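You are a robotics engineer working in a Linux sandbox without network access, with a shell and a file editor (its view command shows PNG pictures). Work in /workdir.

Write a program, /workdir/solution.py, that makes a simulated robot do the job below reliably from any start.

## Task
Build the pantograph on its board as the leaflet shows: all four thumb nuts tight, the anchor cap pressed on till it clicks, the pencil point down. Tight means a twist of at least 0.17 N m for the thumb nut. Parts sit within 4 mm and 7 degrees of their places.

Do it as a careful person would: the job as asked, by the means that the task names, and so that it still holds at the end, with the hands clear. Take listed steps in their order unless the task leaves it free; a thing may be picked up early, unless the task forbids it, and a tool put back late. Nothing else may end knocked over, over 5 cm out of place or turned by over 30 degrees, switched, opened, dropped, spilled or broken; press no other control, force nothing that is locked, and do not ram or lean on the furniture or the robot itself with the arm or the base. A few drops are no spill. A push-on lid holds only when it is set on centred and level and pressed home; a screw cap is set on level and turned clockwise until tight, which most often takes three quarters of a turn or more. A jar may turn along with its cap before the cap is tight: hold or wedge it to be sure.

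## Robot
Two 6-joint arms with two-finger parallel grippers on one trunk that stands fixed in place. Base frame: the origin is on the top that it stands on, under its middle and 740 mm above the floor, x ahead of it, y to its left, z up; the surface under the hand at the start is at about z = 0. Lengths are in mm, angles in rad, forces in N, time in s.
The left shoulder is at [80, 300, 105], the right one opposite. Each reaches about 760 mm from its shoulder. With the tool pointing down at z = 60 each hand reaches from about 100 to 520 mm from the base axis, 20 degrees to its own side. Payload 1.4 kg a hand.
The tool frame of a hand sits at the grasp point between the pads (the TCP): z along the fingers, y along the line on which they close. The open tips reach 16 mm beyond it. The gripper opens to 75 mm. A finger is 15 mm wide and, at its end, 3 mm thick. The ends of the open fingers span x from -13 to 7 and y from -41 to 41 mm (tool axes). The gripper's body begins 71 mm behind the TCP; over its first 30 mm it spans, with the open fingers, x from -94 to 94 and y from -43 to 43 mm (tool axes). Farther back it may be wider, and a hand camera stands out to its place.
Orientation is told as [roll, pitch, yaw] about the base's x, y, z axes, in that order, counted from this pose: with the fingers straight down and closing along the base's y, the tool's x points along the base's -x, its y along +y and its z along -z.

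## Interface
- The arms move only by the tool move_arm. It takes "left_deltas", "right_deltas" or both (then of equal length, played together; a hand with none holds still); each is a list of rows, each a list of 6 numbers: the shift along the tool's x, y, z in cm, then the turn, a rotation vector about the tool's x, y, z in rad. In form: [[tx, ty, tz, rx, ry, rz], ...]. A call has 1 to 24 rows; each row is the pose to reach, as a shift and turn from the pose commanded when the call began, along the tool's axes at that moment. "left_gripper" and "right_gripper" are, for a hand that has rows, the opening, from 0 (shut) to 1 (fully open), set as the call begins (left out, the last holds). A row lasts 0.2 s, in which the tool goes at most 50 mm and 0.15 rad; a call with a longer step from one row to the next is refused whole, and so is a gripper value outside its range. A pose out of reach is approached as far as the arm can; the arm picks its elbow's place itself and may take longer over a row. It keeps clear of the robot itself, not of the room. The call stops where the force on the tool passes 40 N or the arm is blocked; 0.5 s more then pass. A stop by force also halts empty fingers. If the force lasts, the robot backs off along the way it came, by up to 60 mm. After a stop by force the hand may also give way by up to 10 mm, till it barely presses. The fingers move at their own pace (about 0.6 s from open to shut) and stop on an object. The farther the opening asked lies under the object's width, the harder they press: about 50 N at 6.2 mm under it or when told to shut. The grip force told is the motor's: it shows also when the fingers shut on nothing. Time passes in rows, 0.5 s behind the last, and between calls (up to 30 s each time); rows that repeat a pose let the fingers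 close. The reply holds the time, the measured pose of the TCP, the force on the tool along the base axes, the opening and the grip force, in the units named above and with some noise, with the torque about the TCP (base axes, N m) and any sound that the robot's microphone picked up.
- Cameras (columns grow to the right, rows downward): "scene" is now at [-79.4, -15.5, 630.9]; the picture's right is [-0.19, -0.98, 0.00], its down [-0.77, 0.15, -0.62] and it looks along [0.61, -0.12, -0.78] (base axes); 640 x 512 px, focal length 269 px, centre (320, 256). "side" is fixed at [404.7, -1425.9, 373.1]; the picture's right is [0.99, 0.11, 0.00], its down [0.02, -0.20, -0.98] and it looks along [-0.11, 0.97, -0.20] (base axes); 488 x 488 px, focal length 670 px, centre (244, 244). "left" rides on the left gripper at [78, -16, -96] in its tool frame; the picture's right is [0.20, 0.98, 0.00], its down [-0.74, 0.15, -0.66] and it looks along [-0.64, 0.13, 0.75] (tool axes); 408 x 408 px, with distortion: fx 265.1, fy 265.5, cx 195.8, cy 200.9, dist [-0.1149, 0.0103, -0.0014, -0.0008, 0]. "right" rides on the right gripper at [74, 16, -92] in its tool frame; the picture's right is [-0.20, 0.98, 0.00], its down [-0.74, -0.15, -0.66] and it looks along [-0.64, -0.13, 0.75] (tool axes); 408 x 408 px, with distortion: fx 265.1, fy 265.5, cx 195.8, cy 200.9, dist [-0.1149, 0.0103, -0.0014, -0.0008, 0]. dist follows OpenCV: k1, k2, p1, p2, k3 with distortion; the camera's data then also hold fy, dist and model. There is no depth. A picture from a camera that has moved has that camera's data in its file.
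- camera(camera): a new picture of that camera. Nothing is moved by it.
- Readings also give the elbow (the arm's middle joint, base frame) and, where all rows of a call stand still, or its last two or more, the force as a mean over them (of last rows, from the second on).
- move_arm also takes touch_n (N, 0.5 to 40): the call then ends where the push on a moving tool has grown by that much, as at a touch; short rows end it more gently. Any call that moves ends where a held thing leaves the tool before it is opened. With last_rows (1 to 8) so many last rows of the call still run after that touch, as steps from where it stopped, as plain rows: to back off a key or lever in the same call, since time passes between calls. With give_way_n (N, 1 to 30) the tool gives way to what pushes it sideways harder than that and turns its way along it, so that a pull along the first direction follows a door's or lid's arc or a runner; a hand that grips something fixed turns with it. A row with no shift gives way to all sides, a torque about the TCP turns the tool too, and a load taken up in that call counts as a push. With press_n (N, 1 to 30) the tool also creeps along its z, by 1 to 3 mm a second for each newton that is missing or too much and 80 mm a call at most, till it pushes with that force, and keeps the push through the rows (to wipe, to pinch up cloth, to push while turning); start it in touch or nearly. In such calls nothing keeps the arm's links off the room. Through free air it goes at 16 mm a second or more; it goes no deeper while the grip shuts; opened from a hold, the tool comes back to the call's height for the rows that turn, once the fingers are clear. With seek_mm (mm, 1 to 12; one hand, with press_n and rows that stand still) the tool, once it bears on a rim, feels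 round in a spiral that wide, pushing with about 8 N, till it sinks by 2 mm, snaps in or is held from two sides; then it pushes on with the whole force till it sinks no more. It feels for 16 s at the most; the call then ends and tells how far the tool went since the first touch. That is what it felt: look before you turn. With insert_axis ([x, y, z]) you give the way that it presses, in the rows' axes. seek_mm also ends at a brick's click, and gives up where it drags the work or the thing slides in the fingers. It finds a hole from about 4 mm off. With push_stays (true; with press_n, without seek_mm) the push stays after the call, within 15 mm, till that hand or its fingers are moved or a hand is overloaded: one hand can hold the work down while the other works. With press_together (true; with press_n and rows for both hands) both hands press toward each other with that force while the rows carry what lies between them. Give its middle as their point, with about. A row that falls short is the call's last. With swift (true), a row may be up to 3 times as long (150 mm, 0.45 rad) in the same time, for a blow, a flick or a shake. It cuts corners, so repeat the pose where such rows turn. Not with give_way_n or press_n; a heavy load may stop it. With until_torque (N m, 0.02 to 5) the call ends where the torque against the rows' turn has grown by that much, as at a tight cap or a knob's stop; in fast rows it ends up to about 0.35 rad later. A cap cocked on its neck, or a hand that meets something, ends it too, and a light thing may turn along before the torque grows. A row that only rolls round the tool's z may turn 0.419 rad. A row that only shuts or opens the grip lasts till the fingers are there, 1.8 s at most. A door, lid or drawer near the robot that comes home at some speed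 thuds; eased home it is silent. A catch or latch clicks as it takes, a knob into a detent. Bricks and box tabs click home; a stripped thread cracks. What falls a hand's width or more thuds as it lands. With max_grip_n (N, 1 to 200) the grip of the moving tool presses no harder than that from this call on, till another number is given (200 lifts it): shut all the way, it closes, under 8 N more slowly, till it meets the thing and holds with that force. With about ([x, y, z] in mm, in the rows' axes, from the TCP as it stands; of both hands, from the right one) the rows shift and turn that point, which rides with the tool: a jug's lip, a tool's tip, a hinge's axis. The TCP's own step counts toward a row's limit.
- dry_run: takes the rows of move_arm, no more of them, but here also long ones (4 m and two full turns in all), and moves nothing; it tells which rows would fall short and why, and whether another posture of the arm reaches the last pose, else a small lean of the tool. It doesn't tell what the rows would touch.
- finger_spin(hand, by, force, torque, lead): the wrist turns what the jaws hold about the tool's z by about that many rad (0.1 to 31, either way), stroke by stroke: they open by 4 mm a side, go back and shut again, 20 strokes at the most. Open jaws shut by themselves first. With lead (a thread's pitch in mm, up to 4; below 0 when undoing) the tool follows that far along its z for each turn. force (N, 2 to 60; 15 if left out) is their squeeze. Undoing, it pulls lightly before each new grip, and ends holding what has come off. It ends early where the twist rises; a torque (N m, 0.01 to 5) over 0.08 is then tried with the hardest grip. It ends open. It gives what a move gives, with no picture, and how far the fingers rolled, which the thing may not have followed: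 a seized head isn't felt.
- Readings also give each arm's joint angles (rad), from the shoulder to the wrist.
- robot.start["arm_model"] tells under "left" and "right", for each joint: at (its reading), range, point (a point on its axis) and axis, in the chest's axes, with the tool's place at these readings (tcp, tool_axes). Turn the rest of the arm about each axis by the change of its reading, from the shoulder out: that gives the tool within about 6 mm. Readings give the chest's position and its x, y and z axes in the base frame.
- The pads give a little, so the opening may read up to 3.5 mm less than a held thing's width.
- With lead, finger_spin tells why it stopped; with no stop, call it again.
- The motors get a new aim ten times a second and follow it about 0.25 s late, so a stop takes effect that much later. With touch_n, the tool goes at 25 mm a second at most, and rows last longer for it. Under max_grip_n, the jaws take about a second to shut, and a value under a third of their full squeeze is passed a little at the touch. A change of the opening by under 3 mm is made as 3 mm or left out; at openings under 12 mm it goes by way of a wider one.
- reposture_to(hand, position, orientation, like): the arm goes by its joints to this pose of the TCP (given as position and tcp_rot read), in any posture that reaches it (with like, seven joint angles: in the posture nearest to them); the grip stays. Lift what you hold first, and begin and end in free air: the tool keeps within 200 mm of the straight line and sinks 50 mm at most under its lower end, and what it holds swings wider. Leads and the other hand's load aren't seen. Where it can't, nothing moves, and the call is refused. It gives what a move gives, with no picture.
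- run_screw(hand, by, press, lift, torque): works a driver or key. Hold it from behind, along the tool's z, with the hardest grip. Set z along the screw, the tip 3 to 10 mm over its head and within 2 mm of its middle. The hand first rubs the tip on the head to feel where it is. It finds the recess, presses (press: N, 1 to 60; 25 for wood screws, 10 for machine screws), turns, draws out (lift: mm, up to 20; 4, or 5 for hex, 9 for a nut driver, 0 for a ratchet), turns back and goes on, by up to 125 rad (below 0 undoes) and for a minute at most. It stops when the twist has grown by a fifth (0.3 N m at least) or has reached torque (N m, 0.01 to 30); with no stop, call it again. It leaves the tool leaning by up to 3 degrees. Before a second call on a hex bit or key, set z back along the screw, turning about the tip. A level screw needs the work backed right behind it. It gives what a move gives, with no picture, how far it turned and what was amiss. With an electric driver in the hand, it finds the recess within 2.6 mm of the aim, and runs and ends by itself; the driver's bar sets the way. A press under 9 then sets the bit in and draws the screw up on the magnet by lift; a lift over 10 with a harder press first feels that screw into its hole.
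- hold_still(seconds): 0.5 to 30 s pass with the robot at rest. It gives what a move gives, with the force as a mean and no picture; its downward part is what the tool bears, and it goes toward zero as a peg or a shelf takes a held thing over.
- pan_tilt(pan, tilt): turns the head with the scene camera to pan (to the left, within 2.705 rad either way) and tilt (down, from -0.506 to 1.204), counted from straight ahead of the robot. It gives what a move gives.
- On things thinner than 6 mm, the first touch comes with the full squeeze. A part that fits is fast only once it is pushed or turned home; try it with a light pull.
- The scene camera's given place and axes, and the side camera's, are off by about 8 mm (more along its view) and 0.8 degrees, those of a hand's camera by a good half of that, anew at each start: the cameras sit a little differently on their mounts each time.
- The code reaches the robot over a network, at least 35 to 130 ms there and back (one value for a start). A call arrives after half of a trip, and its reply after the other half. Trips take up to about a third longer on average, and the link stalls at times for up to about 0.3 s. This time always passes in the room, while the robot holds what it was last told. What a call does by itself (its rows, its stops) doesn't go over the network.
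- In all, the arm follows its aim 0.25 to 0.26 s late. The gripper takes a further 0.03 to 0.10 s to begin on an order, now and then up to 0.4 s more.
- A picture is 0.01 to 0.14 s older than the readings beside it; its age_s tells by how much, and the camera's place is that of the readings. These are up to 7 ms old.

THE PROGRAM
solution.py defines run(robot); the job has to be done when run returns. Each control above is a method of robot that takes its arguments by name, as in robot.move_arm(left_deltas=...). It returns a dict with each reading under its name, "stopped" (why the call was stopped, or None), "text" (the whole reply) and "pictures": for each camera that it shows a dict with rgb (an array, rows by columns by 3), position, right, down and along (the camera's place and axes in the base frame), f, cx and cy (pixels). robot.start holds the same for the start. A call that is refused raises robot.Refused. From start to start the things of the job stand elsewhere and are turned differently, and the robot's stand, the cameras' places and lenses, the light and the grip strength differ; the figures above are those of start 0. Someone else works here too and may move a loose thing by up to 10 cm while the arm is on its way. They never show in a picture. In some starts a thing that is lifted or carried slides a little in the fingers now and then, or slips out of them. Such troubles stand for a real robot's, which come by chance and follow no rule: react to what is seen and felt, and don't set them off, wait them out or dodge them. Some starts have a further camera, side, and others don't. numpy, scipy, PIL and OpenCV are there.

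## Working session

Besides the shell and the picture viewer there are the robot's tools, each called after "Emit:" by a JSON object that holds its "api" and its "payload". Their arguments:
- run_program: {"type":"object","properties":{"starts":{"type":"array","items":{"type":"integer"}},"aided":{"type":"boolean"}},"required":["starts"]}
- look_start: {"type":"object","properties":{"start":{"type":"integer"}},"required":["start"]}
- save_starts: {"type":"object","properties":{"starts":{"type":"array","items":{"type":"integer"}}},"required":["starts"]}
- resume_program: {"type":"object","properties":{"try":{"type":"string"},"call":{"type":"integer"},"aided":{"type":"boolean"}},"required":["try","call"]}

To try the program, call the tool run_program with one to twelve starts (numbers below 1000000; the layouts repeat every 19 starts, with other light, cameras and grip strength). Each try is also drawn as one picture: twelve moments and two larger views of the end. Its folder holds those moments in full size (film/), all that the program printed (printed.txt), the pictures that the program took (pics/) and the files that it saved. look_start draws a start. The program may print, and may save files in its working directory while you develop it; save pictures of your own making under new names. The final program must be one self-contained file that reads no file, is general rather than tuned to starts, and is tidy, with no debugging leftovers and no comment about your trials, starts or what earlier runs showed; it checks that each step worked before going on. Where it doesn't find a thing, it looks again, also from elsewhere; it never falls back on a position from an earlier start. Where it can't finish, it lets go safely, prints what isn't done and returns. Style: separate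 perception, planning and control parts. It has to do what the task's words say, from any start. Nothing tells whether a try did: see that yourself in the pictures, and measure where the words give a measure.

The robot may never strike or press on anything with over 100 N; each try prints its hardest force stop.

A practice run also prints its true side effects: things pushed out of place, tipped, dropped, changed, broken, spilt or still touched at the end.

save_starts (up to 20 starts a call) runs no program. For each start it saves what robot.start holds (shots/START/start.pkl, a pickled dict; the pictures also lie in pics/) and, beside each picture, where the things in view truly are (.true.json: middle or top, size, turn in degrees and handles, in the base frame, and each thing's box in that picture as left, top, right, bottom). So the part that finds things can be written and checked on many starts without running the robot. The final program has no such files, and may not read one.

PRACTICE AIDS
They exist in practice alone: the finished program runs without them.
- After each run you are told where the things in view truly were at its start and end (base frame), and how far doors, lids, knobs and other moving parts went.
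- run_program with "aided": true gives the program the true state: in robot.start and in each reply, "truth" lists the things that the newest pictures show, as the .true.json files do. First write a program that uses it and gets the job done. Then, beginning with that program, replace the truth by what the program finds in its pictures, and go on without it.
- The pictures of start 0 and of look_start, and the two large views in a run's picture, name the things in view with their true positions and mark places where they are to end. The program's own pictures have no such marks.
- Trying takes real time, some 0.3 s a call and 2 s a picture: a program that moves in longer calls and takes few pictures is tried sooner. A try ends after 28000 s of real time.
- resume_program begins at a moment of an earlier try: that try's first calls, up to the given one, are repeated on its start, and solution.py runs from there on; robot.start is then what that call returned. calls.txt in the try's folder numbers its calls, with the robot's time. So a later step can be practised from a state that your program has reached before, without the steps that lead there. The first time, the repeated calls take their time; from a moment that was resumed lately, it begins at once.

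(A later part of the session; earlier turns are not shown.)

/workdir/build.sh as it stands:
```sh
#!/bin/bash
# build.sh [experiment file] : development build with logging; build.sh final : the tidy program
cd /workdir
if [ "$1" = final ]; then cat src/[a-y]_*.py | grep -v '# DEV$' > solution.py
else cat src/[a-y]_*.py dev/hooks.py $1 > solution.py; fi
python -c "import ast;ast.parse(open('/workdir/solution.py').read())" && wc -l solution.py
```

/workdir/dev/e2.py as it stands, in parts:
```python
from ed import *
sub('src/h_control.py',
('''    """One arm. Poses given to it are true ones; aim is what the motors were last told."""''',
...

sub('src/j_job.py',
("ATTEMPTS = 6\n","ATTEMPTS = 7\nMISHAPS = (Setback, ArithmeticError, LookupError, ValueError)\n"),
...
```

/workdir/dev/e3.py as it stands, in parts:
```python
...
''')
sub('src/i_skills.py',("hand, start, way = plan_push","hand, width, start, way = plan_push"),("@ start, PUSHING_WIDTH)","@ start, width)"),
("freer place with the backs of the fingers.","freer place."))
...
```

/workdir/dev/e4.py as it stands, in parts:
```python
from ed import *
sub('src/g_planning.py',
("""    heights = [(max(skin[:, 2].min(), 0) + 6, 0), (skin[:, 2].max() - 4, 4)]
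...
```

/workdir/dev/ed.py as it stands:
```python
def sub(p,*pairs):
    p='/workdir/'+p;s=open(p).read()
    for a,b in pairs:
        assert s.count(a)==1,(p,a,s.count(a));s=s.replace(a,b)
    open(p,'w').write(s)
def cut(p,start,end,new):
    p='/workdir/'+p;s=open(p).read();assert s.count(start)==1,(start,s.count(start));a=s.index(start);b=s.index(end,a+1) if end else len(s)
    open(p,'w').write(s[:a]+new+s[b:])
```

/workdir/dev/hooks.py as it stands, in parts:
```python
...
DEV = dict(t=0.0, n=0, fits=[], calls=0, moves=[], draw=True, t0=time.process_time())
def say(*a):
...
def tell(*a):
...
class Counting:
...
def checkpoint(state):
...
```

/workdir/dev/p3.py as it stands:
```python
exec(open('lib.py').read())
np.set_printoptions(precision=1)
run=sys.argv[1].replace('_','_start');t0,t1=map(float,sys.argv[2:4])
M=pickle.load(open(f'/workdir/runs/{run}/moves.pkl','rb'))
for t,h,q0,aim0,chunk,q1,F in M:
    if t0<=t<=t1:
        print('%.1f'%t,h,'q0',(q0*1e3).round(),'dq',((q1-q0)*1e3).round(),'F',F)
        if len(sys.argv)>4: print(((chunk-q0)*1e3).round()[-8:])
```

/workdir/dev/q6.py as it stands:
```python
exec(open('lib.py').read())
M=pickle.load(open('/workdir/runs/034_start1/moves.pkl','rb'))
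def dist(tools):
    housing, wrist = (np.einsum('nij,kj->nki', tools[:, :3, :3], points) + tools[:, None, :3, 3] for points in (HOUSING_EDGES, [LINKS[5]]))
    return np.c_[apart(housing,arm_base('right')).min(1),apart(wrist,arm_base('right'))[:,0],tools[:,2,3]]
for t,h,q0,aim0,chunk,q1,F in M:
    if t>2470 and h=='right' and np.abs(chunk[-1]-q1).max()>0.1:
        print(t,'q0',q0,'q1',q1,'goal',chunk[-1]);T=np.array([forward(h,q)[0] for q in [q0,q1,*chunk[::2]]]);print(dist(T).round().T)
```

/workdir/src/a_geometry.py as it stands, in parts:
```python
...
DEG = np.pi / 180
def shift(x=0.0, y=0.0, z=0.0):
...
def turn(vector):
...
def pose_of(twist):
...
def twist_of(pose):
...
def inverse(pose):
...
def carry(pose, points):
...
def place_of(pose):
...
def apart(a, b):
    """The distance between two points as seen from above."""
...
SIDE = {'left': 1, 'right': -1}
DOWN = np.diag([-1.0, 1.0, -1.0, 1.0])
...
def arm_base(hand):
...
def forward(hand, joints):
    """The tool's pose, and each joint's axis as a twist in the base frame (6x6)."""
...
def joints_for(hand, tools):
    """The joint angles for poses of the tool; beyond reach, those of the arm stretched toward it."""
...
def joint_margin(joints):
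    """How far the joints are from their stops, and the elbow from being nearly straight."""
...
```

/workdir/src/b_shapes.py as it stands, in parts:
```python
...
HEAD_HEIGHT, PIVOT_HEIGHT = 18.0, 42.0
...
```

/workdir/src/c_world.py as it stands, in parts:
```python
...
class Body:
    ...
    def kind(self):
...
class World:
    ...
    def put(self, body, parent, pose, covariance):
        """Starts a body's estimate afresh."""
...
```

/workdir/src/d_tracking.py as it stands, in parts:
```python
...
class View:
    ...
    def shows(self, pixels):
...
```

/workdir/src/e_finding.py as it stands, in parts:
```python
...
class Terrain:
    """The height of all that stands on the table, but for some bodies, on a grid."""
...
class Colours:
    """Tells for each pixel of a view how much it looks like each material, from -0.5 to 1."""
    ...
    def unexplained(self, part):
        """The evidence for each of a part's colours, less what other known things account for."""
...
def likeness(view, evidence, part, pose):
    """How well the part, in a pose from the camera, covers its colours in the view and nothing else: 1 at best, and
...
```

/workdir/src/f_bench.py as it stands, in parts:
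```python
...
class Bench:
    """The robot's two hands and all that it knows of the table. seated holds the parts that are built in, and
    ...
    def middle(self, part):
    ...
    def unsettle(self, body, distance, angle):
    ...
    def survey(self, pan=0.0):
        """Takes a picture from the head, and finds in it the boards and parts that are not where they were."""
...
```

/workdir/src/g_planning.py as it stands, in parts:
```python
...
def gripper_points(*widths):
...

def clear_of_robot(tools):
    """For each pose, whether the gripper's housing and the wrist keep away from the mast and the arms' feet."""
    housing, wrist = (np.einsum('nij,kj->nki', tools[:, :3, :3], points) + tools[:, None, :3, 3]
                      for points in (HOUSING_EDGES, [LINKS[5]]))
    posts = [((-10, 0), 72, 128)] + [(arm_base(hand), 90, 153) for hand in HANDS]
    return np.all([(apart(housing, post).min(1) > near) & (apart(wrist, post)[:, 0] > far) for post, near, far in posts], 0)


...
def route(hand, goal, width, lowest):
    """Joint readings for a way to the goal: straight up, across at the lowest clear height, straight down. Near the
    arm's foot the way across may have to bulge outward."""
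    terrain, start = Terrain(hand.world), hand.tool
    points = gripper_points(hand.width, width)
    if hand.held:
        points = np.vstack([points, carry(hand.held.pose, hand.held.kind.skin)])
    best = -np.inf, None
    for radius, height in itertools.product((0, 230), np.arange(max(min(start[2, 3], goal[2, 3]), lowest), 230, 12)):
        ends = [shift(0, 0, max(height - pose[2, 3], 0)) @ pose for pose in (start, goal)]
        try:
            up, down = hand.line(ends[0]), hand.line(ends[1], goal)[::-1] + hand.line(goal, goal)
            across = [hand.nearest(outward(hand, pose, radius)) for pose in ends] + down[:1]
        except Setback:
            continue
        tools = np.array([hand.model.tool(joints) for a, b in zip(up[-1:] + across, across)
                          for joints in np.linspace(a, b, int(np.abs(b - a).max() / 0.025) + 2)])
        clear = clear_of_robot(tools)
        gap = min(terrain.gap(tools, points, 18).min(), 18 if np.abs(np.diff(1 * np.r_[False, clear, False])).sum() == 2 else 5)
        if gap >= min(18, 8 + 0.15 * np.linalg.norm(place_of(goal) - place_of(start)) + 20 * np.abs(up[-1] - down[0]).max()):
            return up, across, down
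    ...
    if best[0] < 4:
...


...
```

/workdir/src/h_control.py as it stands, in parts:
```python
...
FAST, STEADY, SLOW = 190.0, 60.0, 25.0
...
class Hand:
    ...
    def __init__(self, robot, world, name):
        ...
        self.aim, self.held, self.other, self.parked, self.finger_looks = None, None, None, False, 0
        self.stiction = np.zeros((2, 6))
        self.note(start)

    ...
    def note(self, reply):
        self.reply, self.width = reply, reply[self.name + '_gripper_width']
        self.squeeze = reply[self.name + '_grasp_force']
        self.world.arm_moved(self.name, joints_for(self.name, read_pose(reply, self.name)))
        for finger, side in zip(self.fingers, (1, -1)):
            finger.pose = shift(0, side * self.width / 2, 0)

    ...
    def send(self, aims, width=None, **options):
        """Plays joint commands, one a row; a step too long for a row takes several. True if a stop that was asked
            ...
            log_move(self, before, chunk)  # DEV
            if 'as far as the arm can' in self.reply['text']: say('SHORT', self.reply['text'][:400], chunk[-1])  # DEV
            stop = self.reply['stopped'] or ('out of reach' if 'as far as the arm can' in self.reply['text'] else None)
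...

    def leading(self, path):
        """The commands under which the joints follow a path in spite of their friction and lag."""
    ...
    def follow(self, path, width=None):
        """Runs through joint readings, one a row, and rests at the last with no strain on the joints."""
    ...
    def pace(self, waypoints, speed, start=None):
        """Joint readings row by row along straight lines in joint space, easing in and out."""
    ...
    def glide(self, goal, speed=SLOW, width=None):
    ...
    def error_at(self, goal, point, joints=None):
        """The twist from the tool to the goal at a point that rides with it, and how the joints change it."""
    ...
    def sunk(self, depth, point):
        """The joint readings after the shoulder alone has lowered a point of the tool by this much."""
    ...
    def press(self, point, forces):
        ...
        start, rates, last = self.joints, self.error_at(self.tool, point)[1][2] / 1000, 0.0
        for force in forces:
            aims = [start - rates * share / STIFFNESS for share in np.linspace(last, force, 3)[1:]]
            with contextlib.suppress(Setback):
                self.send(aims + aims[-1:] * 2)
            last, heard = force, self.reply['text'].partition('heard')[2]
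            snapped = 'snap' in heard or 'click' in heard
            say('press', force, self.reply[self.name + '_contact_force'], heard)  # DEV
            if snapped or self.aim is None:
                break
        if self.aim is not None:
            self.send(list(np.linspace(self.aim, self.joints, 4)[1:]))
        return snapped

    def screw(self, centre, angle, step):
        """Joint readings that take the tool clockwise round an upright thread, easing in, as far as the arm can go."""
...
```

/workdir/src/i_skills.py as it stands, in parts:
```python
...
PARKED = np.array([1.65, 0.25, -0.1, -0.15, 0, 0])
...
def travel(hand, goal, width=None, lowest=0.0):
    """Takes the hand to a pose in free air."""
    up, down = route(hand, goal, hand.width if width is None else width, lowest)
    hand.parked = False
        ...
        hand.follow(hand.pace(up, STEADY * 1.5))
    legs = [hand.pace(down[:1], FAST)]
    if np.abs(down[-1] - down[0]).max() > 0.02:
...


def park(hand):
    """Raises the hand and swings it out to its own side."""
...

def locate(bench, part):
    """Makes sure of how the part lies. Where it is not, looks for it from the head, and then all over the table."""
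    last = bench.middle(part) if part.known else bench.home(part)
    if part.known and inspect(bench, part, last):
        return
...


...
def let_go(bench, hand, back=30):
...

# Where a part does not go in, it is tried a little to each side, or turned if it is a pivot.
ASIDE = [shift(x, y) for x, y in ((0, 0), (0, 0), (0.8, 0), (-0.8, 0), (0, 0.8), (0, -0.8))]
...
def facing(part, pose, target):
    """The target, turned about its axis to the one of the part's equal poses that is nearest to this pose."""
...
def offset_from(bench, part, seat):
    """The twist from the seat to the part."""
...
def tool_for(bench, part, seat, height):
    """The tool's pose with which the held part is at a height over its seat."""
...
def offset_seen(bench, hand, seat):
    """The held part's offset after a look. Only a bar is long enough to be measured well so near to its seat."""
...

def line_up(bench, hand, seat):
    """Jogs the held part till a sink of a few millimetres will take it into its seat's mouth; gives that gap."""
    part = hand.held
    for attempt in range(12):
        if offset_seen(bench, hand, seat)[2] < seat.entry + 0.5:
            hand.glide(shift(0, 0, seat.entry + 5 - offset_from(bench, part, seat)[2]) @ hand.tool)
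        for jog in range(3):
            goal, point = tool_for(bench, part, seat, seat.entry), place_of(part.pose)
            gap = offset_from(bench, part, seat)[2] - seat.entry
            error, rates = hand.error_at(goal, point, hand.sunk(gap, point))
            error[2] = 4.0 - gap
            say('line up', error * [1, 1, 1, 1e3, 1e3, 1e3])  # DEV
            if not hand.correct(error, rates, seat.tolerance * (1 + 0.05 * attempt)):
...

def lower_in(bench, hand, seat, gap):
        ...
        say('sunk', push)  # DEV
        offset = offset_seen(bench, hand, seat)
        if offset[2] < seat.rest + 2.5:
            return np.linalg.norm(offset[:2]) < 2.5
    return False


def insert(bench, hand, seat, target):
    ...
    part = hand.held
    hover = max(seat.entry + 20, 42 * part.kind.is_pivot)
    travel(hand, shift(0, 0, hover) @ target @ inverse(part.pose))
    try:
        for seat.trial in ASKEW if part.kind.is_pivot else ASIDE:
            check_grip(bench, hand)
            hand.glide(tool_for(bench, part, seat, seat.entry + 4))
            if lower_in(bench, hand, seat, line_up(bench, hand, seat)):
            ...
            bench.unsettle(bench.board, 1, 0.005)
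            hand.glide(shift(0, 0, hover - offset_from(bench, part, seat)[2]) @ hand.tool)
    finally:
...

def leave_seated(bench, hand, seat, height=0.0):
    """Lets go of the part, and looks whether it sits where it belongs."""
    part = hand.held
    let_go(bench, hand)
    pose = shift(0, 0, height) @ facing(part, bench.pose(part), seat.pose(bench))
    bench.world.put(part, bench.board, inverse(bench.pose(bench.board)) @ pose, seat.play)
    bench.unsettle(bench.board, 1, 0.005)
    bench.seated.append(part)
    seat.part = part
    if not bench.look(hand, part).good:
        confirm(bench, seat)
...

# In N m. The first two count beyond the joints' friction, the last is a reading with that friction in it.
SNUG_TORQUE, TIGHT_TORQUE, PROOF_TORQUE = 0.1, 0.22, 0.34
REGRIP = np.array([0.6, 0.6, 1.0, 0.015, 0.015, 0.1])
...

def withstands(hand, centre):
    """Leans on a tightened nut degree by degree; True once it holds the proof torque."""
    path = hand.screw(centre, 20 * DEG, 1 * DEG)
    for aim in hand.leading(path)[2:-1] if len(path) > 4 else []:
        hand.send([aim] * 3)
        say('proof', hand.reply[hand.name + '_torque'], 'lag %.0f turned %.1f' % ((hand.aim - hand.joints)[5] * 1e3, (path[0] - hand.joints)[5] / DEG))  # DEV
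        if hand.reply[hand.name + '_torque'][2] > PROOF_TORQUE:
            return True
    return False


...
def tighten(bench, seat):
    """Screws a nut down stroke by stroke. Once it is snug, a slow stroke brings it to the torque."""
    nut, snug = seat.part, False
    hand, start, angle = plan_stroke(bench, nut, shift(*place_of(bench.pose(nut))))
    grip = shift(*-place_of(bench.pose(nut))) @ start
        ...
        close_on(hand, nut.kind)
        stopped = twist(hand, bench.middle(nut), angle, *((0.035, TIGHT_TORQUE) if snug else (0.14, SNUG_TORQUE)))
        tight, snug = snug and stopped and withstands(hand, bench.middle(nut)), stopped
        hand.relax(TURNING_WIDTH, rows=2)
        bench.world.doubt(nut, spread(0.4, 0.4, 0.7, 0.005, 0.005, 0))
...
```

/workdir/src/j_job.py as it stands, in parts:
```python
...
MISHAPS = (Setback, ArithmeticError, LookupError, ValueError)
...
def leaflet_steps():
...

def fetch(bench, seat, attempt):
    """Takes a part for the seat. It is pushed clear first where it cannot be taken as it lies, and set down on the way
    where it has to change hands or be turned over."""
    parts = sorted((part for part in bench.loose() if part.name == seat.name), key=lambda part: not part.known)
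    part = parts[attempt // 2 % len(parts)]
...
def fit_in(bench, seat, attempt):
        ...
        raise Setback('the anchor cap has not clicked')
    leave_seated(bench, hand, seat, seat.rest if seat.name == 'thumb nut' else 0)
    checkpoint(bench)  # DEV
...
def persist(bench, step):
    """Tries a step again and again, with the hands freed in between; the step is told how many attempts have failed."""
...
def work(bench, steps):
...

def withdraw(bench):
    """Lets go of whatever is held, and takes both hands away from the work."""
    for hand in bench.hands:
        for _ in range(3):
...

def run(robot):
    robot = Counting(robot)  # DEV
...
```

```bash
cd /workdir/dev; python - <<'E'
from ed import *
sub('src/g_planning.py',
('''        clear = clear_of_robot(tools)
        gap = min(terrain.gap(tools, points, 18).min(), 18 if np.abs(np.diff(1 * np.r_[False, clear, False])).sum() == 2 else 5)
''','''        gap = min(terrain.gap(tools, points, 18).min(), 18 if clear_of_robot(tools, 8).all() else 5)
'''),
('def clear_of_robot(tools):','def clear_of_robot(tools, slack=0.0):'),
('''    return np.all([(apart(housing, post).min(1) > near) & (apart(wrist, post)[:, 0] > far) for post, near, far in posts], 0)''',
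'''    return np.all([np.minimum(apart(housing, post).min(1) - near, apart(wrist, post)[:, 0] - far) > -slack
                   for post, near, far in posts], 0)'''))
sub('src/i_skills.py',
('''    up, down = route(hand''','''    up, across, down = route(hand'''),
('legs = [hand.pace(down[:1], FAST)]','legs = [hand.pace(across, FAST)]'),
('''def line_up(bench, hand, seat):
    """Jogs the held part till a sink of a few millimetres will take it into its seat's mouth; gives that gap."""
    part = hand.held
    for attempt in range(12):
        if offset_seen(bench, hand, seat)[2] < seat.entry + 0.5:
            hand.glide(shift(0, 0, seat.entry + 5 - offset_from(bench, part, seat)[2]) @ hand.tool)
        for jog in range(3):
            goal, point = tool_for(bench, part, seat, seat.entry), place_of(part.pose)
            gap = offset_from(bench, part, seat)[2] - seat.entry
            error, rates = hand.error_at(goal, point, hand.sunk(gap, point))
            error[2] = 4.0 - gap
''','''def caught(bench, part):
    """Whether the part is a nut that has come down on a stud. If it were lifted, it would take the pivot along."""
    tips = [carry(bench.pose(pivot), Z * PIVOT_HEIGHT) for pivot in bench.seated if pivot.kind.is_pivot]
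    place = place_of(bench.pose(part))
    return part.name == 'thumb nut' and any(apart(place, tip) < 3.5 and place[2] < tip[2] for tip in tips)


def sits_in(bench, part, seat):
    offset = offset_from(bench, part, seat)
    return np.linalg.norm(offset[:2]) < 3 and offset[2] < seat.rest + 2.5 and np.linalg.norm(offset[3:]) < 0.25


def line_up(bench, hand, seat):
    """Jogs the held part till a sink of a few millimetres will take it into its seat's mouth; gives that gap."""
    part = hand.held
    for attempt in range(12):
        height = offset_seen(bench, hand, seat)[2]
        if height < seat.entry + 0.5 and not caught(bench, part):
            hand.glide(shift(0, 0, seat.entry + HOVER - height) @ hand.tool)
        for jog in range(3):
            if caught(bench, part):
                return 0.0
            goal, point = tool_for(bench, part, seat, seat.entry), place_of(part.pose)
            gap = offset_from(bench, part, seat)[2] - seat.entry
            error, rates = hand.error_at(goal, point, hand.sunk(gap, point))
            error[2] = np.clip(gap, HOVER - 2.5, HOVER + 1.5) - gap
'''),
('''        offset = offset_seen(bench, hand, seat)
        if offset[2] < seat.rest + 2.5:
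            return np.linalg.norm(offset[:2]) < 2.5
    return False
''','''        if offset_seen(bench, hand, seat)[2] < seat.rest + 2.5:
            break
    return sits_in(bench, part, seat) or caught(bench, part)
'''),
('''    hover = max(seat.entry + 20, 42 * part.kind.is_pivot)
    travel(hand, shift(0, 0, hover) @ target @ inverse(part.pose))
''','''    height = max(seat.entry + 22, 42 * part.kind.is_pivot)
    if caught(bench, part):
        return
    travel(hand, shift(0, 0, height) @ target @ inverse(part.pose))
'''),
('seat.entry + 4))','seat.entry + HOVER))'),
('hand.glide(shift(0, 0, hover - offset_from','hand.glide(shift(0, 0, height - offset_from'),
('''# Where a part does not go in, it is''','''HOVER = 7.0
# Where a part does not go in, it is'''),
('''def leave_seated(bench, hand, seat, height=0.0):
    """Lets go of the part, and looks whether it sits where it belongs."""
    part = hand.held
    let_go(bench, hand)
    pose = shift(0, 0, height) @ facing(part, bench.pose(part), seat.pose(bench))
    bench.world.put(part, bench.board, inverse(bench.pose(bench.board)) @ pose, seat.play)
    bench.unsettle(bench.board, 1, 0.005)
    bench.seated.append(part)
    seat.part = part
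    if not''','''def build_in(bench, part, seat):
    """From now on the part counts as one with the board. A nut is still up on its thread."""
    pose = shift(0, 0, seat.rest * (part.name == 'thumb nut')) @ facing(part, bench.pose(part), seat.pose(bench))
    bench.world.put(part, bench.board, inverse(bench.pose(bench.board)) @ pose, seat.play)
    bench.seated.append(part)
    seat.part = part


def leave_seated(bench, hand, seat):
    """Lets go of the part, and looks whether it sits where it belongs."""
    part = hand.held
    let_go(bench, hand)
    build_in(bench, part, seat)
    bench.unsettle(bench.board, 1, 0.005)
    if not'''),
('''def withstands(hand, centre):
    """Leans on a tightened nut degree by degree; True once it holds the proof torque."""
    path = hand.screw(centre, 20 * DEG, 1 * DEG)
    for aim in hand.leading(path)[2:-1] if len(path) > 4 else []:
        hand.send([aim] * 3)
''','''def withstands(hand, centre, torque):
    """Leans on a tightened nut degree by degree; True once it holds the torque, False if the fingers slip first."""
    path, readings = hand.screw(centre, 20 * DEG, 1 * DEG), []
    for aim in hand.leading(path)[2:-1] if len(path) > 4 else []:
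        hand.send([aim] * 3)
        readings.append(hand.reply[hand.name + '_torque'][2])
'''),
('''        if hand.reply[hand.name + '_torque'][2] > PROOF_TORQUE:
            return True
    return False
''','''        if readings[-1] > torque or readings[-1] < max(readings) - 0.09:
            break
    return max(readings, default=0) > torque
'''),
('''SNUG_TORQUE, TIGHT_TORQUE, PROOF_TORQUE = 0.1, 0.22, 0.34''','''SNUG_TORQUE, TIGHT_TORQUE = 0.1, 0.22
PROOF_TORQUES = (0.34, 0.33, 0.31)'''),
('''# In N m. The first two count beyond the joints' friction, the last is a reading with that friction in it.''',
'''# In N m. The first two count beyond the joints' friction; the proofs, one for each try, are readings with it.'''),
('''    nut, snug = seat.part, False
''','''    nut, stops = seat.part, 0
'''),
('''*((0.035, TIGHT_TORQUE) if snug else (0.14, SNUG_TORQUE)))
        tight, snug = snug and stopped and withstands(hand, bench.middle(nut)), stopped
''','''*((0.035, TIGHT_TORQUE) if stops else (0.14, SNUG_TORQUE)))
        tight = stops and stopped and withstands(hand, bench.middle(nut), min(PROOF_TORQUES[:stops]))
        stops = stops + 1 if stopped else 0
'''))
sub('src/h_control.py',
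('''        self.stiction = np.zeros((2, 6))
''','''        self.stiction, self.clicked = np.zeros((2, 6)), False
'''),
('''        self.squeeze = reply[self.name + '_grasp_force']
''','''        self.squeeze = reply[self.name + '_grasp_force']
        self.clicked |= any(sound in reply.get('text', '').partition('heard')[2] for sound in ('snap', 'click'))
'''),
('''        for force in forces:
            aims''','''        self.clicked = False
        for force in forces:
            aims'''),
('''            last, heard = force, self.reply['text'].partition('heard')[2]
            snapped = 'snap' in heard or 'click' in heard
            say('press', force, self.reply[self.name + '_contact_force'], heard)  # DEV
            if snapped or self.aim is None:
                break
        if self.aim is not None:
            self.send(list(np.linspace(self.aim, self.joints, 4)[1:]))
        return snapped
''','''            last = force
            say('press', force, self.reply[self.name + '_contact_force'], self.reply['text'].partition('heard')[2])  # DEV
            if self.clicked or self.aim is None:
                break
        self.send(list(np.linspace(self.joints if self.aim is None else self.aim, self.joints, 4)[1:]))
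        return self.clicked
'''))
sub('src/j_job.py',
('''    where it has to change hands or be turned over."""''','''    where it has to change hands or be turned over. One that is found in the seat stays there."""'''),
('''        locate(bench, part)
''','''        locate(bench, part)
        if sits_in(bench, part, seat):
            return build_in(bench, part, seat)
'''),
('''        fetch(bench, seat, attempt)
    hand, part''','''        fetch(bench, seat, attempt)
    if seat.part:
        return
    hand, part'''),
('''leave_seated(bench, hand, seat, seat.rest if seat.name == 'thumb nut' else 0)''','leave_seated(bench, hand, seat)'),
('''    if hand.held:
        hand.glide(shift(0, 0, 30) @ hand.tool)
''','''    if hand.held and caught(bench, part):
        if anyhow:
            let_go(bench, hand)
    elif hand.held:
        hand.glide(shift(0, 0, 30) @ hand.tool)
'''),
('''def run(robot):''','''def review(bench, steps):
    """Takes a last look from the head; a step whose part is missing from its place is not done after all."""
    with contextlib.suppress(*MISHAPS):
        bench.survey()
        for seat in steps:
            say('review', seat.label, seat.done and likeness(bench.view, Colours(bench.view).unexplained(seat.part), seat.part, bench.view.pose_of(seat.part)))  # DEV
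            seat.done = seat.done and bench.shows(seat.part)


def run(robot):'''),
('''    withdraw(bench)
    checkpoint''','''    withdraw(bench)
    review(bench, steps)
    checkpoint'''))
E
grep -n "press" ../runs/032_start0/log.txt | tail -5; sed -n '/^def restore/,/return state/p' hooks.py | head -3; ls ../runs/034_start1/state* | tail -3;  ls ../runs/034_start17/state*; grep CHECK ../runs/034_start1/log.txt | tail -3; grep CHECK ../runs/034_start17/log.txt | sed -n 15,22p
```

```text
852:2251.6 c1213 press 6 [-0.7, 0.0, 5.1] 
853:2253.0 c1214 press 11 [0.9, 1.0, 10.2] 
854:2254.5 c1215 press 16 [0.9, 1.2, 14.0] 
855:2255.9 c1216 press 21 [-1.4, -4.7, 16.3] 
856:2257.3 c1217 press 26 [-0.8, -1.4, 23.2] : snap
def restore(robot, path):
    u = _U(open(path, 'rb')); u.robot = robot; state, DEV['calls'], DEV['t'] = u.load()
    bench = state if isinstance(state, Bench) else state.bench
../runs/034_start1/state70.pkl
../runs/034_start1/state836.pkl
../runs/034_start1/state875.pkl
../runs/034_start17/state113.pkl
../runs/034_start17/state149.pkl
../runs/034_start17/state183.pkl
../runs/034_start17/state214.pkl
../runs/034_start17/state22.pkl
../runs/034_start17/state261.pkl
../runs/034_start17/state309.pkl
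../runs/034_start17/state335.pkl
../runs/034_start17/state379.pkl
../runs/034_start17/state420.pkl
../runs/034_start17/state542.pkl
../runs/034_start17/state776.pkl
2133.4 c1125 CHECKPOINT 1125 cpu 132
2458.8 c1276 CHECKPOINT 1276 cpu 143
2610.5 c1330 CHECKPOINT 1330 cpu 189
 552.5 c379 CHECKPOINT 379 cpu 52
 552.5 c379 CHECKPOINT 379 cpu 52
 609.7 c420 CHECKPOINT 420 cpu 57
 609.7 c420 CHECKPOINT 420 cpu 57
 807.9 c542 CHECKPOINT 542 cpu 68
1278.3 c776 CHECKPOINT 776 cpu 142
```

```bash
cd /workdir; cat > exp/f5.py <<'E'
def run(robot):
    robot = Counting(robot)
    bench, steps = Bench(robot), leaflet_steps()
    bench.steps = steps
    try:
        persist(bench, functools.partial(prepare, bench)); checkpoint(bench)
        work(bench, steps[12:13])
    except MISHAPS as m: tell('GAVE UP', m)
    withdraw(bench); review(bench, steps); checkpoint(bench)
E
./build.sh exp/f5.py
```

```text
2569 solution.py
```

Emit:
{"api": "run_program", "payload": {"starts": [1,2,15,20], "aided": true}}

```text
start 1: the program ran to its end; ended at 232 s after 105 calls; force stops 0; side effects: none; picture: runs/035_start1/film.png
truly, at the start (base frame, mm): pantograph board middle [308.0, 78.0, 23.0], turned -85.0 degrees; pivot middle [205.0, -164.0, 21.0], turned 120.0 degrees; pivot middle [330.0, -207.0, 34.0], turned -90.0 degrees; pivot middle [449.0, -206.0, 21.0], turned 113.0 degrees; tracer pivot middle [360.0, -371.0, 21.0], turned -146.0 degrees; plain long bar middle [358.0, 426.0, 30.0], turned -81.0 degrees; socket bar middle [303.0, 418.0, 37.0], turned -81.0 degrees; short bar middle [247.0, 409.0, 30.0], turned -81.0 degrees; short bar middle [192.0, 401.0, 30.0], turned -81.0 degrees; thick pencil middle [401.0, -264.0, 44.0], turned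 -90.0 degrees; thumb nut middle [363.0, -169.0, 25.0], turned -20.0 degrees; thumb nut middle [255.0, -207.0, 25.0], turned -90.0 degrees; thumb nut middle [294.0, -297.0, 25.0], turned 95.0 degrees; thumb nut middle [414.0, -362.0, 12.0], turned -179.0 degrees; anchor cap middle [208.0, -361.0, 9.0], turned -47.0 degrees; bar board middle [275.0, 413.0, 13.0], turned -81.0 degrees
truly, at the end (base frame, mm): pantograph board middle [308.0, 78.0, 23.0], turned -85.0 degrees; pivot middle [205.0, -164.0, 21.0], turned 120.0 degrees; pivot middle [330.0, -207.0, 34.0], turned -90.0 degrees; pivot middle [449.0, -206.0, 21.0], turned 113.0 degrees; tracer pivot middle [360.0, -371.0, 21.0], turned -146.0 degrees; plain long bar middle [358.0, 426.0, 30.0], turned -81.0 degrees; socket bar middle [303.0, 418.0, 37.0], turned -81.0 degrees; short bar middle [247.0, 409.0, 30.0], turned -81.0 degrees; short bar middle [192.0, 401.0, 30.0], turned -81.0 degrees; thick pencil middle [401.0, -264.0, 44.0], turned -90.0 degrees; thumb nut middle [363.0, -169.0, 25.0], turned -20.0 degrees; thumb nut middle [255.0, -207.0, 25.0], turned -90.0 degrees; thumb nut middle [294.0, -297.0, 25.0], turned 95.0 degrees; thumb nut middle [414.0, -362.0, 12.0], turned -179.0 degrees; anchor cap middle [234.0, 206.0, 46.0], turned -50.0 degrees; blue drape middle [315.0, 663.0, 18.0], its own corners [[281.0, 676.0, 1.0], [216.0, 603.0, 19.0], [374.0, 651.0, 1.0], [335.0, 747.0, 1.0]], 28% lying open
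66 SETBACK the right arm was stopped: out of reach
223 DONE anchor cap 1

start 2: the program ran to its end; ended at 278 s after 147 calls; force stops 0; side effects: none; picture: runs/035_start2/film.png
truly, at the start (base frame, mm): pantograph board middle [326.0, 139.0, 23.0], turned -90.0 degrees; pivot middle [307.0, -121.0, 34.0], turned -100.0 degrees; pivot middle [297.0, -177.0, 34.0], turned -100.0 degrees; pivot middle [448.0, -208.0, 21.0], turned 86.0 degrees; tracer pivot middle [450.0, -255.0, 21.0], turned 115.0 degrees; plain long bar middle [408.0, 462.0, 30.0], turned -95.0 degrees; socket bar middle [353.0, 467.0, 37.0], turned -95.0 degrees; short bar middle [297.0, 472.0, 30.0], turned -95.0 degrees; short bar middle [241.0, 476.0, 30.0], turned -95.0 degrees; thick pencil middle [357.0, -245.0, 44.0], turned -100.0 degrees; thumb nut middle [197.0, -93.0, 25.0], turned 173.0 degrees; thumb nut middle [354.0, -142.0, 25.0], turned 137.0 degrees; thumb nut middle [343.0, -349.0, 12.0], turned -10.0 degrees; thumb nut middle [262.0, -283.0, 25.0], turned -56.0 degrees; anchor cap middle [467.0, -181.0, 9.0], turned 51.0 degrees; bar board middle [325.0, 469.0, 13.0], turned -95.0 degrees
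truly, at the end (base frame, mm): pantograph board middle [326.0, 139.0, 23.0], turned -90.0 degrees; pivot middle [307.0, -121.0, 34.0], turned -100.0 degrees; pivot middle [297.0, -177.0, 34.0], turned -100.0 degrees; pivot middle [448.0, -208.0, 21.0], turned 86.0 degrees; tracer pivot middle [450.0, -255.0, 21.0], turned 115.0 degrees; plain long bar middle [408.0, 462.0, 30.0], turned -95.0 degrees; socket bar middle [353.0, 467.0, 37.0], turned -95.0 degrees; short bar middle [297.0, 472.0, 30.0], turned -95.0 degrees; short bar middle [241.0, 476.0, 30.0], turned -95.0 degrees; thick pencil middle [357.0, -245.0, 44.0], turned -100.0 degrees; thumb nut middle [197.0, -93.0, 25.0], turned 173.0 degrees; thumb nut middle [354.0, -142.0, 25.0], turned 137.0 degrees; thumb nut middle [343.0, -349.0, 12.0], turned -10.0 degrees; thumb nut middle [262.0, -283.0, 25.0], turned -56.0 degrees; anchor cap middle [263.0, 273.0, 46.0], turned 133.0 degrees; blue drape middle [315.0, 713.0, 18.0], its own corners [[281.0, 726.0, 1.0], [216.0, 653.0, 19.0], [374.0, 701.0, 1.0], [335.0, 797.0, 1.0]], 28% lying open
270 DONE anchor cap 0

start 15: the program ran to its end; ended at 195 s after 99 calls; force stops 0; side effects: none; picture: runs/035_start15/film.png
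truly, at the start (base frame, mm): pantograph board middle [349.0, 130.0, 23.0], turned -84.0 degrees; pivot middle [373.0, -116.0, 34.0], turned -95.0 degrees; pivot middle [480.0, -240.0, 21.0], turned -56.0 degrees; pivot middle [363.0, -227.0, 34.0], turned -95.0 degrees; tracer pivot middle [358.0, -283.0, 34.0], turned -95.0 degrees; plain long bar middle [437.0, 482.0, 30.0], turned -82.0 degrees; socket bar middle [382.0, 474.0, 37.0], turned -82.0 degrees; short bar middle [326.0, 466.0, 30.0], turned -82.0 degrees; short bar middle [271.0, 458.0, 30.0], turned -82.0 degrees; thick pencil middle [433.0, -234.0, 44.0], turned -95.0 degrees; thumb nut middle [316.0, -88.0, 25.0], turned -144.0 degrees; thumb nut middle [438.0, -147.0, 25.0], turned 53.0 degrees; thumb nut middle [263.0, -227.0, 25.0], turned 149.0 degrees; thumb nut middle [483.0, -195.0, 7.0], turned -114.0 degrees; anchor cap middle [239.0, -320.0, 9.0], turned 167.0 degrees; bar board middle [354.0, 470.0, 13.0], turned -82.0 degrees
truly, at the end (base frame, mm): pantograph board middle [349.0, 130.0, 23.0], turned -84.0 degrees; pivot middle [373.0, -116.0, 34.0], turned -95.0 degrees; pivot middle [480.0, -240.0, 21.0], turned -56.0 degrees; pivot middle [363.0, -227.0, 34.0], turned -95.0 degrees; tracer pivot middle [358.0, -283.0, 34.0], turned -95.0 degrees; plain long bar middle [437.0, 482.0, 30.0], turned -82.0 degrees; socket bar middle [382.0, 474.0, 37.0], turned -82.0 degrees; short bar middle [326.0, 466.0, 30.0], turned -82.0 degrees; short bar middle [271.0, 458.0, 30.0], turned -82.0 degrees; thick pencil middle [433.0, -234.0, 44.0], turned -95.0 degrees; thumb nut middle [316.0, -88.0, 25.0], turned -144.0 degrees; thumb nut middle [438.0, -147.0, 25.0], turned 53.0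 degrees; thumb nut middle [263.0, -227.0, 25.0], turned 149.0 degrees; thumb nut middle [483.0, -195.0, 7.0], turned -114.0 degrees; anchor cap middle [274.0, 257.0, 46.0], turned 73.0 degrees; bar board middle [354.0, 470.0, 13.0], turned -82.0 degrees
186 DONE anchor cap 0

start 20: the program ran to its end; ended at 224 s after 105 calls; force stops 0; side effects: none; picture: runs/035_start20/film.png
truly, at the start (base frame, mm): pantograph board middle [308.0, 78.0, 23.0], turned -85.0 degrees; pivot middle [205.0, -164.0, 21.0], turned 120.0 degrees; pivot middle [330.0, -207.0, 34.0], turned -90.0 degrees; pivot middle [449.0, -206.0, 21.0], turned 113.0 degrees; tracer pivot middle [360.0, -371.0, 21.0], turned -146.0 degrees; plain long bar middle [358.0, 426.0, 30.0], turned -81.0 degrees; socket bar middle [303.0, 418.0, 37.0], turned -81.0 degrees; short bar middle [247.0, 409.0, 30.0], turned -81.0 degrees; short bar middle [192.0, 401.0, 30.0], turned -81.0 degrees; thick pencil middle [401.0, -264.0, 44.0], turned -90.0 degrees; thumb nut middle [363.0, -169.0, 25.0], turned -20.0 degrees; thumb nut middle [255.0, -207.0, 25.0], turned -90.0 degrees; thumb nut middle [294.0, -297.0, 25.0], turned 95.0 degrees; thumb nut middle [414.0, -362.0, 12.0], turned -179.0 degrees; anchor cap middle [208.0, -361.0, 9.0], turned -47.0 degrees; bar board middle [275.0, 413.0, 13.0], turned -81.0 degrees
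truly, at the end (base frame, mm): pantograph board middle [308.0, 78.0, 23.0], turned -85.0 degrees; pivot middle [205.0, -164.0, 21.0], turned 120.0 degrees; pivot middle [330.0, -207.0, 34.0], turned -90.0 degrees; pivot middle [449.0, -206.0, 21.0], turned 113.0 degrees; tracer pivot middle [360.0, -371.0, 21.0], turned -146.0 degrees; plain long bar middle [358.0, 426.0, 30.0], turned -81.0 degrees; socket bar middle [303.0, 418.0, 37.0], turned -81.0 degrees; short bar middle [247.0, 409.0, 30.0], turned -81.0 degrees; short bar middle [192.0, 401.0, 30.0], turned -81.0 degrees; thick pencil middle [401.0, -264.0, 44.0], turned -90.0 degrees; thumb nut middle [363.0, -169.0, 25.0], turned -20.0 degrees; thumb nut middle [255.0, -207.0, 25.0], turned -90.0 degrees; thumb nut middle [294.0, -297.0, 25.0], turned 95.0 degrees; thumb nut middle [414.0, -362.0, 12.0], turned -179.0 degrees; anchor cap middle [234.0, 206.0, 46.0], turned 175.0 degrees; blue drape middle [315.0, 663.0, 18.0], its own corners [[281.0, 676.0, 1.0], [216.0, 603.0, 19.0], [374.0, 651.0, 1.0], [335.0, 747.0, 1.0]], 28% lying open
68 SETBACK the right arm was stopped: out of reach
213 DONE anchor cap 1
```

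```bash
cd /workdir/dev; sed -i 's/034_start1/035_start1/; s/t>2470/t>30 and t<70/' q6.py; python q6.py; ./lg 035_1 30 70 'look' 250; grep -h -E "review anchor|review the anchor|press" ../runs/035_start*/log.txt | grep -E "review|:"
```

```text
 41.4 c15 found anchor cap 0.74 (([ 200.57, -366.73, 0. ]), (0.0))
 46.9 c17 found tracer pivot 0.63 (([ 353. , -371.61, -0.1 ]), (0.0))
 46.9 c17 found black pivot 0.70 (([ 196.56, -166.64, -0.1 ]), (0.0))
 46.9 c17 found black pivot 0.60 (([218.14, -96.51, -0.1 ]), (0.0))
 46.9 c17 found thumb nut 0.52 (([ 411.76, -366.05, 0. ]), (0.0))
 46.9 c17 CHECKPOINT 17 cpu 9
 50.4 c19 guesses 12 False 1.00 S90 z-0 [((0.96), 0.92)] | 0.99 S90 z-0 [((0.94), 0.92)] | 0.99 S90 z-0 [((0.94), 0.92)] | 0.97 S90 z-0 [((0.9), 0.92)]
 60.2 c22 guesses 12 False 0.96 S90 z1 [((0.96), 0.92), ((0.87), 0.87)] | 0.96 S90 z1 [((0.94), 0.92), ((0.87), 0.87)] | 0.96 S90 z1 [((0.94), 0.92), ((0.87), 0.87)] | 0.95 S90 z1 [((0.9), 0.92), ((0.87), 0.87)]
 60.2 c22 ADOPTED anchor cap true-est [-1.7 -0.6] low -1.0/-0.0 tilt 90/90
 60.2 c22 found tracer pivot 0.44 (([ 355.41, -364.45, -0.1 ]), (0.0))
 60.2 c22 PLAN anchor cap cost 13.3 take 3.1 direct 17.0 right relay grip [-9.66 0. 18.16] lean -54 q [-1.29 -0.07 1.05 -0.66 0.53 -0.98] [ 1.35 -0.07 0.81 -1.37 0.13 0.19]
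 66.0 c23 SHORT t: 66.0
 66.0 c23 SETBACK the right arm was stopped: out of reach
 217.1 c96 press 31 [-1.6, 0.0, 26.2] : snap
 231.8 c105 review the anchor cap 0.98001385
 181.2 c90 press 26 [-0.2, -1.1, 24.4] : snap
 194.6 c99 review the anchor cap 0.77159977
 264.8 c138 press 31 [0.3, 0.0, 26.1] : snap
 278.3 c147 review the anchor cap 0.8532662
 207.8 c95 press 36 [0.4, 0.0, 28.7] : snap
 224.1 c105 review the anchor cap 0.9116056
```

```bash
cd /workdir/dev; sed -i 's/np.abs(chunk\[-1\]-q1).max()>0.1/t>60/' q6.py; python q6.py; python p3.py 035_1 60 67 v; sed -n 22,25p ../runs/035_start1/calls.txt; sed -i "s/say('SHORT', self.reply\['text'\]\[:400\], chunk\[-1\])/say('SHORT', [line for line in self.reply['text'].splitlines() if 'as far as' in line], chunk[-1])/" ../src/h_control.py
```

```text
60.2 q0 [-0.43 -0.06  0.49 -0.44 -0.01 -0.15] q1 [-0.54 -0.39  0.74 -0.34 -0.01 -1.01] goal [-0.54 -0.39  0.74 -0.35 -0.01 -1.01]
[[111. 100. 110. 117. 138. 166. 175. 111.  94. 101.]
 [252. 170. 256. 257. 257. 257. 249. 183. 167. 171.]
 [ 80.  82.  81.  82.  82.  82.  84.  82.  79.  82.]]
66.0 q0 [-0.54 -0.39  0.74 -0.34 -0.01 -1.01] q1 [-1.35 -0.13  0.88 -0.39  0.45 -0.84] goal [-1.43 -0.1   0.88 -0.38  0.48 -0.82]
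[[100.  96. 100.  99.  98.  96.  95.  94.  95.]
 [170. 181. 173. 178. 180. 181. 180. 179. 180.]
 [ 82.  59.  74.  66.  61.  58.  57.  56.  59.]]
67.9 q0 [-1.34 -0.13  0.88 -0.38  0.45 -0.84] q1 [-1.34 -0.13  0.88 -0.38  0.45 -0.84] goal [-1.35 -0.13  0.88 -0.39  0.45 -0.84]
[[ 96.  96.  96.]
 [181. 181. 181.]
 [ 59.  59.  59.]]
60.2 right q0 [-432.  -61.  493. -445.   -9. -146.] dq [-109. -328.  244.  106.   -3. -863.] F [ 1.4  0.8 -0.3 -0.   0.1 -0. ]
[[ -32.   17.  -24.    5.   14. -921.]
 [ -42.  -13.   -2.   27.   13. -935.]
 [ -73. -160.  125.   81.    4. -905.]
 [-100. -267.  206.  102.   -9. -884.]
 [-112. -319.  245.  111.  -17. -847.]
 [-117. -338.  259.  113.  -13. -845.]
 [-117. -338.  259.  113.  -13. -845.]
 [-112. -328.  244.   96.   -2. -859.]]
66.0 right q0 [ -541.  -389.   737.  -339.   -12. -1009.] dq [-804.  263.  139.  -46.  463.  168.] F [ 2.   0.   1.5  0.1  0.1 -0. ]
[[-566.  192.  107.  -45.  349.  139.]
 [-663.  223.  123.  -50.  402.  159.]
 [-760.  255.  139.  -54.  456.  179.]
 [-842.  282.  153.  -57.  491.  192.]
 [-882.  296.  159.  -59.  507.  198.]
 [-896.  301.  162.  -59.  510.  199.]
 [-896.  301.  162.  -59.  510.  199.]
 [-891.  287.  147.  -42.  495.  185.]]
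22 60.3 s camera
23 66.0 s move_arm
24 66.9 s reposture_to
25 67.9 s move_arm
```

```bash
cd /workdir; cat exp/f3.py; ls runs | head -60 | tr '\n' ' '; grep -l "would meet" runs/*/printed.txt runs/*/log.txt 2>/dev/null | head
```

```text
def run(robot):
    robot = Counting(robot)
    bench = Bench(robot)
    for hand in bench.hands:
        hand.glide(shift(0, 0, max(150 - hand.tool[2, 3], 0)) @ hand.tool, STEADY)
    for hand in bench.hands: park(hand)
    out = []
    for hand in bench.hands:
        s = SIDE[hand.name]
        q0 = np.array([-1.0 * s, 0.3, 0.0, -0.3, 0, 0])
        hand.follow(hand.pace([q0], FAST)); hand.parked = False
        back = inverse(forward(hand.name, hand.aim)[0])
        for r in (150, 190, 230, 270, 310, 350, 390, 430):
            for z in (20, 90):
                for q6 in (-1.9, -1.0, 0, 1.0, 1.9):
                    for lean in (0, 0.5) if z == 20 and q6 == 0 else (0,):
                        poses = [shift(*arm_base(hand.name)[:2], 0) @ turn(Z * -a * s) @ shift(r, 0, z) @ turn(-Y * lean) @ turn(Z * q6) @ DOWN for a in np.arange(1.1, 1.9, 0.035)]
                        qs = joints_for(hand.name, np.array(poses))
                        if joint_margin(qs).min() < 0.01: continue
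                        rows = [(twist_of(back @ p) * [0.1, 0.1, 0.1, 1, 1, 1]).tolist() for p in poses]
                        try: text = robot.dry_run(**{hand.name + '_deltas': rows})['text']
                        except robot.Refused as e: text = 'REFUSED ' + str(e)
                        out.append((hand.name, r, z, q6, lean, qs, text))
        hand.follow(hand.pace([PARKED * [s, 1, 1, 1, 1, 1]], FAST))
    pickle.dump(out, open('dry.pkl', 'wb'))
    print(len(out), out[20][-1][:600])
002_start3 003_start3 004_start3 005_start0 006_start0 007_start0 007_start6 008_start11 008_start13 008_start7 008_start8 009_start13 009_start7 009_start8 010_start0 011_start1 011_start17 011_start2 011_start4 011_start5 011_start9 012_start0 013_start0 013_start2 013_start5 014_start0 015_start0 016_start0 016_start19 017_start0 018_start0 019_start0 020_start0 021_start0 022_start0 023_start0 024_start0 025_start0 026_start0 027_start22 027_start25 027_start27 027_start31 027_start33 027_start34 027_start35 027_start37 028_start0 028_start17 028_start3 028_start5 029_start0 030_start12 030_start17 030_start3 030_start5 031_start5 032_start0 032_start1 032_start12 runs/004_start3/printed.txt
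runs/020_start0/printed.txt
```

```bash
cd /workdir; cat > exp/f6.py <<'E'
def run(robot):
    robot = Counting(robot)
    bench = Bench(robot)
    for hand in bench.hands:
        hand.glide(shift(0, 0, max(150 - hand.tool[2, 3], 0)) @ hand.tool, STEADY)
    for hand in bench.hands: park(hand)
    out = []; rng = np.random.default_rng(int(robot.start['left_position'][0] * 10)); terrain = Terrain(bench.world)
    for hand in bench.hands:
        s = SIDE[hand.name]
        hand.follow(hand.pace([np.array([0, 0.3, 0.0, -0.3, 0, 0])], FAST)); hand.parked = False
        back = inverse(forward(hand.name, hand.aim)[0]); n = 0
        while n < 350:
            a, r, z = rng.uniform(-1.5, 1.7), rng.uniform(90, 300), rng.choice([15, 40, 70, 120])
            place = arm_base(hand.name) * [1, 1, 0] + carry(turn(Z * -a * s), (r, 0, z))
            tool = shift(*place) @ turn(carry(turn(Z * rng.uniform(0, 7)), X) * rng.uniform(0, 1.0)) @ turn(Z * rng.uniform(0, 7)) @ DOWN
            q = joints_for(hand.name, tool)
            if place[0] < 90 or joint_margin(q) < 0.03 or not clear_of_robot(tool[None], 25)[0] or terrain.gap(tool[None], gripper_points(35), 4.5)[0] < 1: continue
            if r > 220 and abs(a) < 0.9 and rng.random() < 0.8: continue
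            rows = [(twist_of(back @ forward(hand.name, p)[0]) * [0.1, 0.1, 0.1, 1, 1, 1]).tolist() for p in (q * [1, 0, 0, 0, 0.5, 1] + [0, 0.3, 0, -0.4, 0, 0], q)]
            try: text = robot.dry_run(**{hand.name + '_deltas': rows})['text']
            except robot.Refused as e: text = 'REFUSED ' + str(e)
            out.append((hand.name, q, text)); n += 1
        hand.follow(hand.pace([PARKED * [s, 1, 1, 1, 1, 1]], FAST))
    pickle.dump(out, open('dry.pkl', 'wb'))
E
./build.sh exp/f6.py
```

```text
2584 solution.py
```

Emit:
{"api": "run_program", "payload": {"starts": [1,2], "aided": true}}

```text
start 1: the program ran to its end; ended at 127 s after 710 calls; force stops 0; side effects: none; picture: runs/036_start1/film.png
truly, at the start (base frame, mm): pantograph board middle [308.0, 78.0, 23.0], turned -85.0 degrees; pivot middle [205.0, -164.0, 21.0], turned 120.0 degrees; pivot middle [330.0, -207.0, 34.0], turned -90.0 degrees; pivot middle [449.0, -206.0, 21.0], turned 113.0 degrees; tracer pivot middle [360.0, -371.0, 21.0], turned -146.0 degrees; plain long bar middle [358.0, 426.0, 30.0], turned -81.0 degrees; socket bar middle [303.0, 418.0, 37.0], turned -81.0 degrees; short bar middle [247.0, 409.0, 30.0], turned -81.0 degrees; short bar middle [192.0, 401.0, 30.0], turned -81.0 degrees; thick pencil middle [401.0, -264.0, 44.0], turned -90.0 degrees; thumb nut middle [363.0, -169.0, 25.0], turned -20.0 degrees; thumb nut middle [255.0, -207.0, 25.0], turned -90.0 degrees; thumb nut middle [294.0, -297.0, 25.0], turned 95.0 degrees; thumb nut middle [414.0, -362.0, 12.0], turned -179.0 degrees; anchor cap middle [208.0, -361.0, 9.0], turned -47.0 degrees; bar board middle [275.0, 413.0, 13.0], turned -81.0 degrees
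truly, at the end (base frame, mm): pantograph board middle [308.0, 78.0, 23.0], turned -85.0 degrees; pivot middle [205.0, -164.0, 21.0], turned 120.0 degrees; pivot middle [330.0, -207.0, 34.0], turned -90.0 degrees; pivot middle [449.0, -206.0, 21.0], turned 113.0 degrees; tracer pivot middle [360.0, -371.0, 21.0], turned -146.0 degrees; plain long bar middle [358.0, 426.0, 30.0], turned -81.0 degrees; socket bar middle [303.0, 418.0, 37.0], turned -81.0 degrees; short bar middle [247.0, 409.0, 30.0], turned -81.0 degrees; short bar middle [192.0, 401.0, 30.0], turned -81.0 degrees; thick pencil middle [401.0, -264.0, 44.0], turned -90.0 degrees; thumb nut middle [363.0, -169.0, 25.0], turned -20.0 degrees; thumb nut middle [255.0, -207.0, 25.0], turned -90.0 degrees; thumb nut middle [294.0, -297.0, 25.0], turned 95.0 degrees; thumb nut middle [414.0, -362.0, 12.0], turned -179.0 degrees; anchor cap middle [208.0, -361.0, 9.0], turned -47.0 degrees; blue drape middle [315.0, 663.0, 18.0], its own corners [[281.0, 676.0, 1.0], [216.0, 603.0, 19.0], [374.0, 651.0, 1.0], [335.0, 747.0, 1.0]], 28% lying open

start 2: the program ran to its end; ended at 78 s after 710 calls; force stops 0; side effects: none; picture: runs/036_start2/film.png
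truly, at the start (base frame, mm): pantograph board middle [326.0, 139.0, 23.0], turned -90.0 degrees; pivot middle [307.0, -121.0, 34.0], turned -100.0 degrees; pivot middle [297.0, -177.0, 34.0], turned -100.0 degrees; pivot middle [448.0, -208.0, 21.0], turned 86.0 degrees; tracer pivot middle [450.0, -255.0, 21.0], turned 115.0 degrees; plain long bar middle [408.0, 462.0, 30.0], turned -95.0 degrees; socket bar middle [353.0, 467.0, 37.0], turned -95.0 degrees; short bar middle [297.0, 472.0, 30.0], turned -95.0 degrees; short bar middle [241.0, 476.0, 30.0], turned -95.0 degrees; thick pencil middle [357.0, -245.0, 44.0], turned -100.0 degrees; thumb nut middle [197.0, -93.0, 25.0], turned 173.0 degrees; thumb nut middle [354.0, -142.0, 25.0], turned 137.0 degrees; thumb nut middle [343.0, -349.0, 12.0], turned -10.0 degrees; thumb nut middle [262.0, -283.0, 25.0], turned -56.0 degrees; anchor cap middle [467.0, -181.0, 9.0], turned 51.0 degrees; bar board middle [325.0, 469.0, 13.0], turned -95.0 degrees
truly, at the end (base frame, mm): pantograph board middle [326.0, 139.0, 23.0], turned -90.0 degrees; pivot middle [307.0, -121.0, 34.0], turned -100.0 degrees; pivot middle [297.0, -177.0, 34.0], turned -100.0 degrees; pivot middle [448.0, -208.0, 21.0], turned 86.0 degrees; tracer pivot middle [450.0, -255.0, 21.0], turned 115.0 degrees; plain long bar middle [408.0, 462.0, 30.0], turned -95.0 degrees; socket bar middle [353.0, 467.0, 37.0], turned -95.0 degrees; short bar middle [297.0, 472.0, 30.0], turned -95.0 degrees; short bar middle [241.0, 476.0, 30.0], turned -95.0 degrees; thick pencil middle [357.0, -245.0, 44.0], turned -100.0 degrees; thumb nut middle [197.0, -93.0, 25.0], turned 173.0 degrees; thumb nut middle [354.0, -142.0, 25.0], turned 137.0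 degrees; thumb nut middle [343.0, -349.0, 12.0], turned -10.0 degrees; thumb nut middle [262.0, -283.0, 25.0], turned -56.0 degrees; anchor cap middle [467.0, -181.0, 9.0], turned 51.0 degrees; blue drape middle [315.0, 713.0, 18.0], its own corners [[281.0, 726.0, 1.0], [216.0, 653.0, 19.0], [374.0, 701.0, 1.0], [335.0, 797.0, 1.0]], 28% lying open
```

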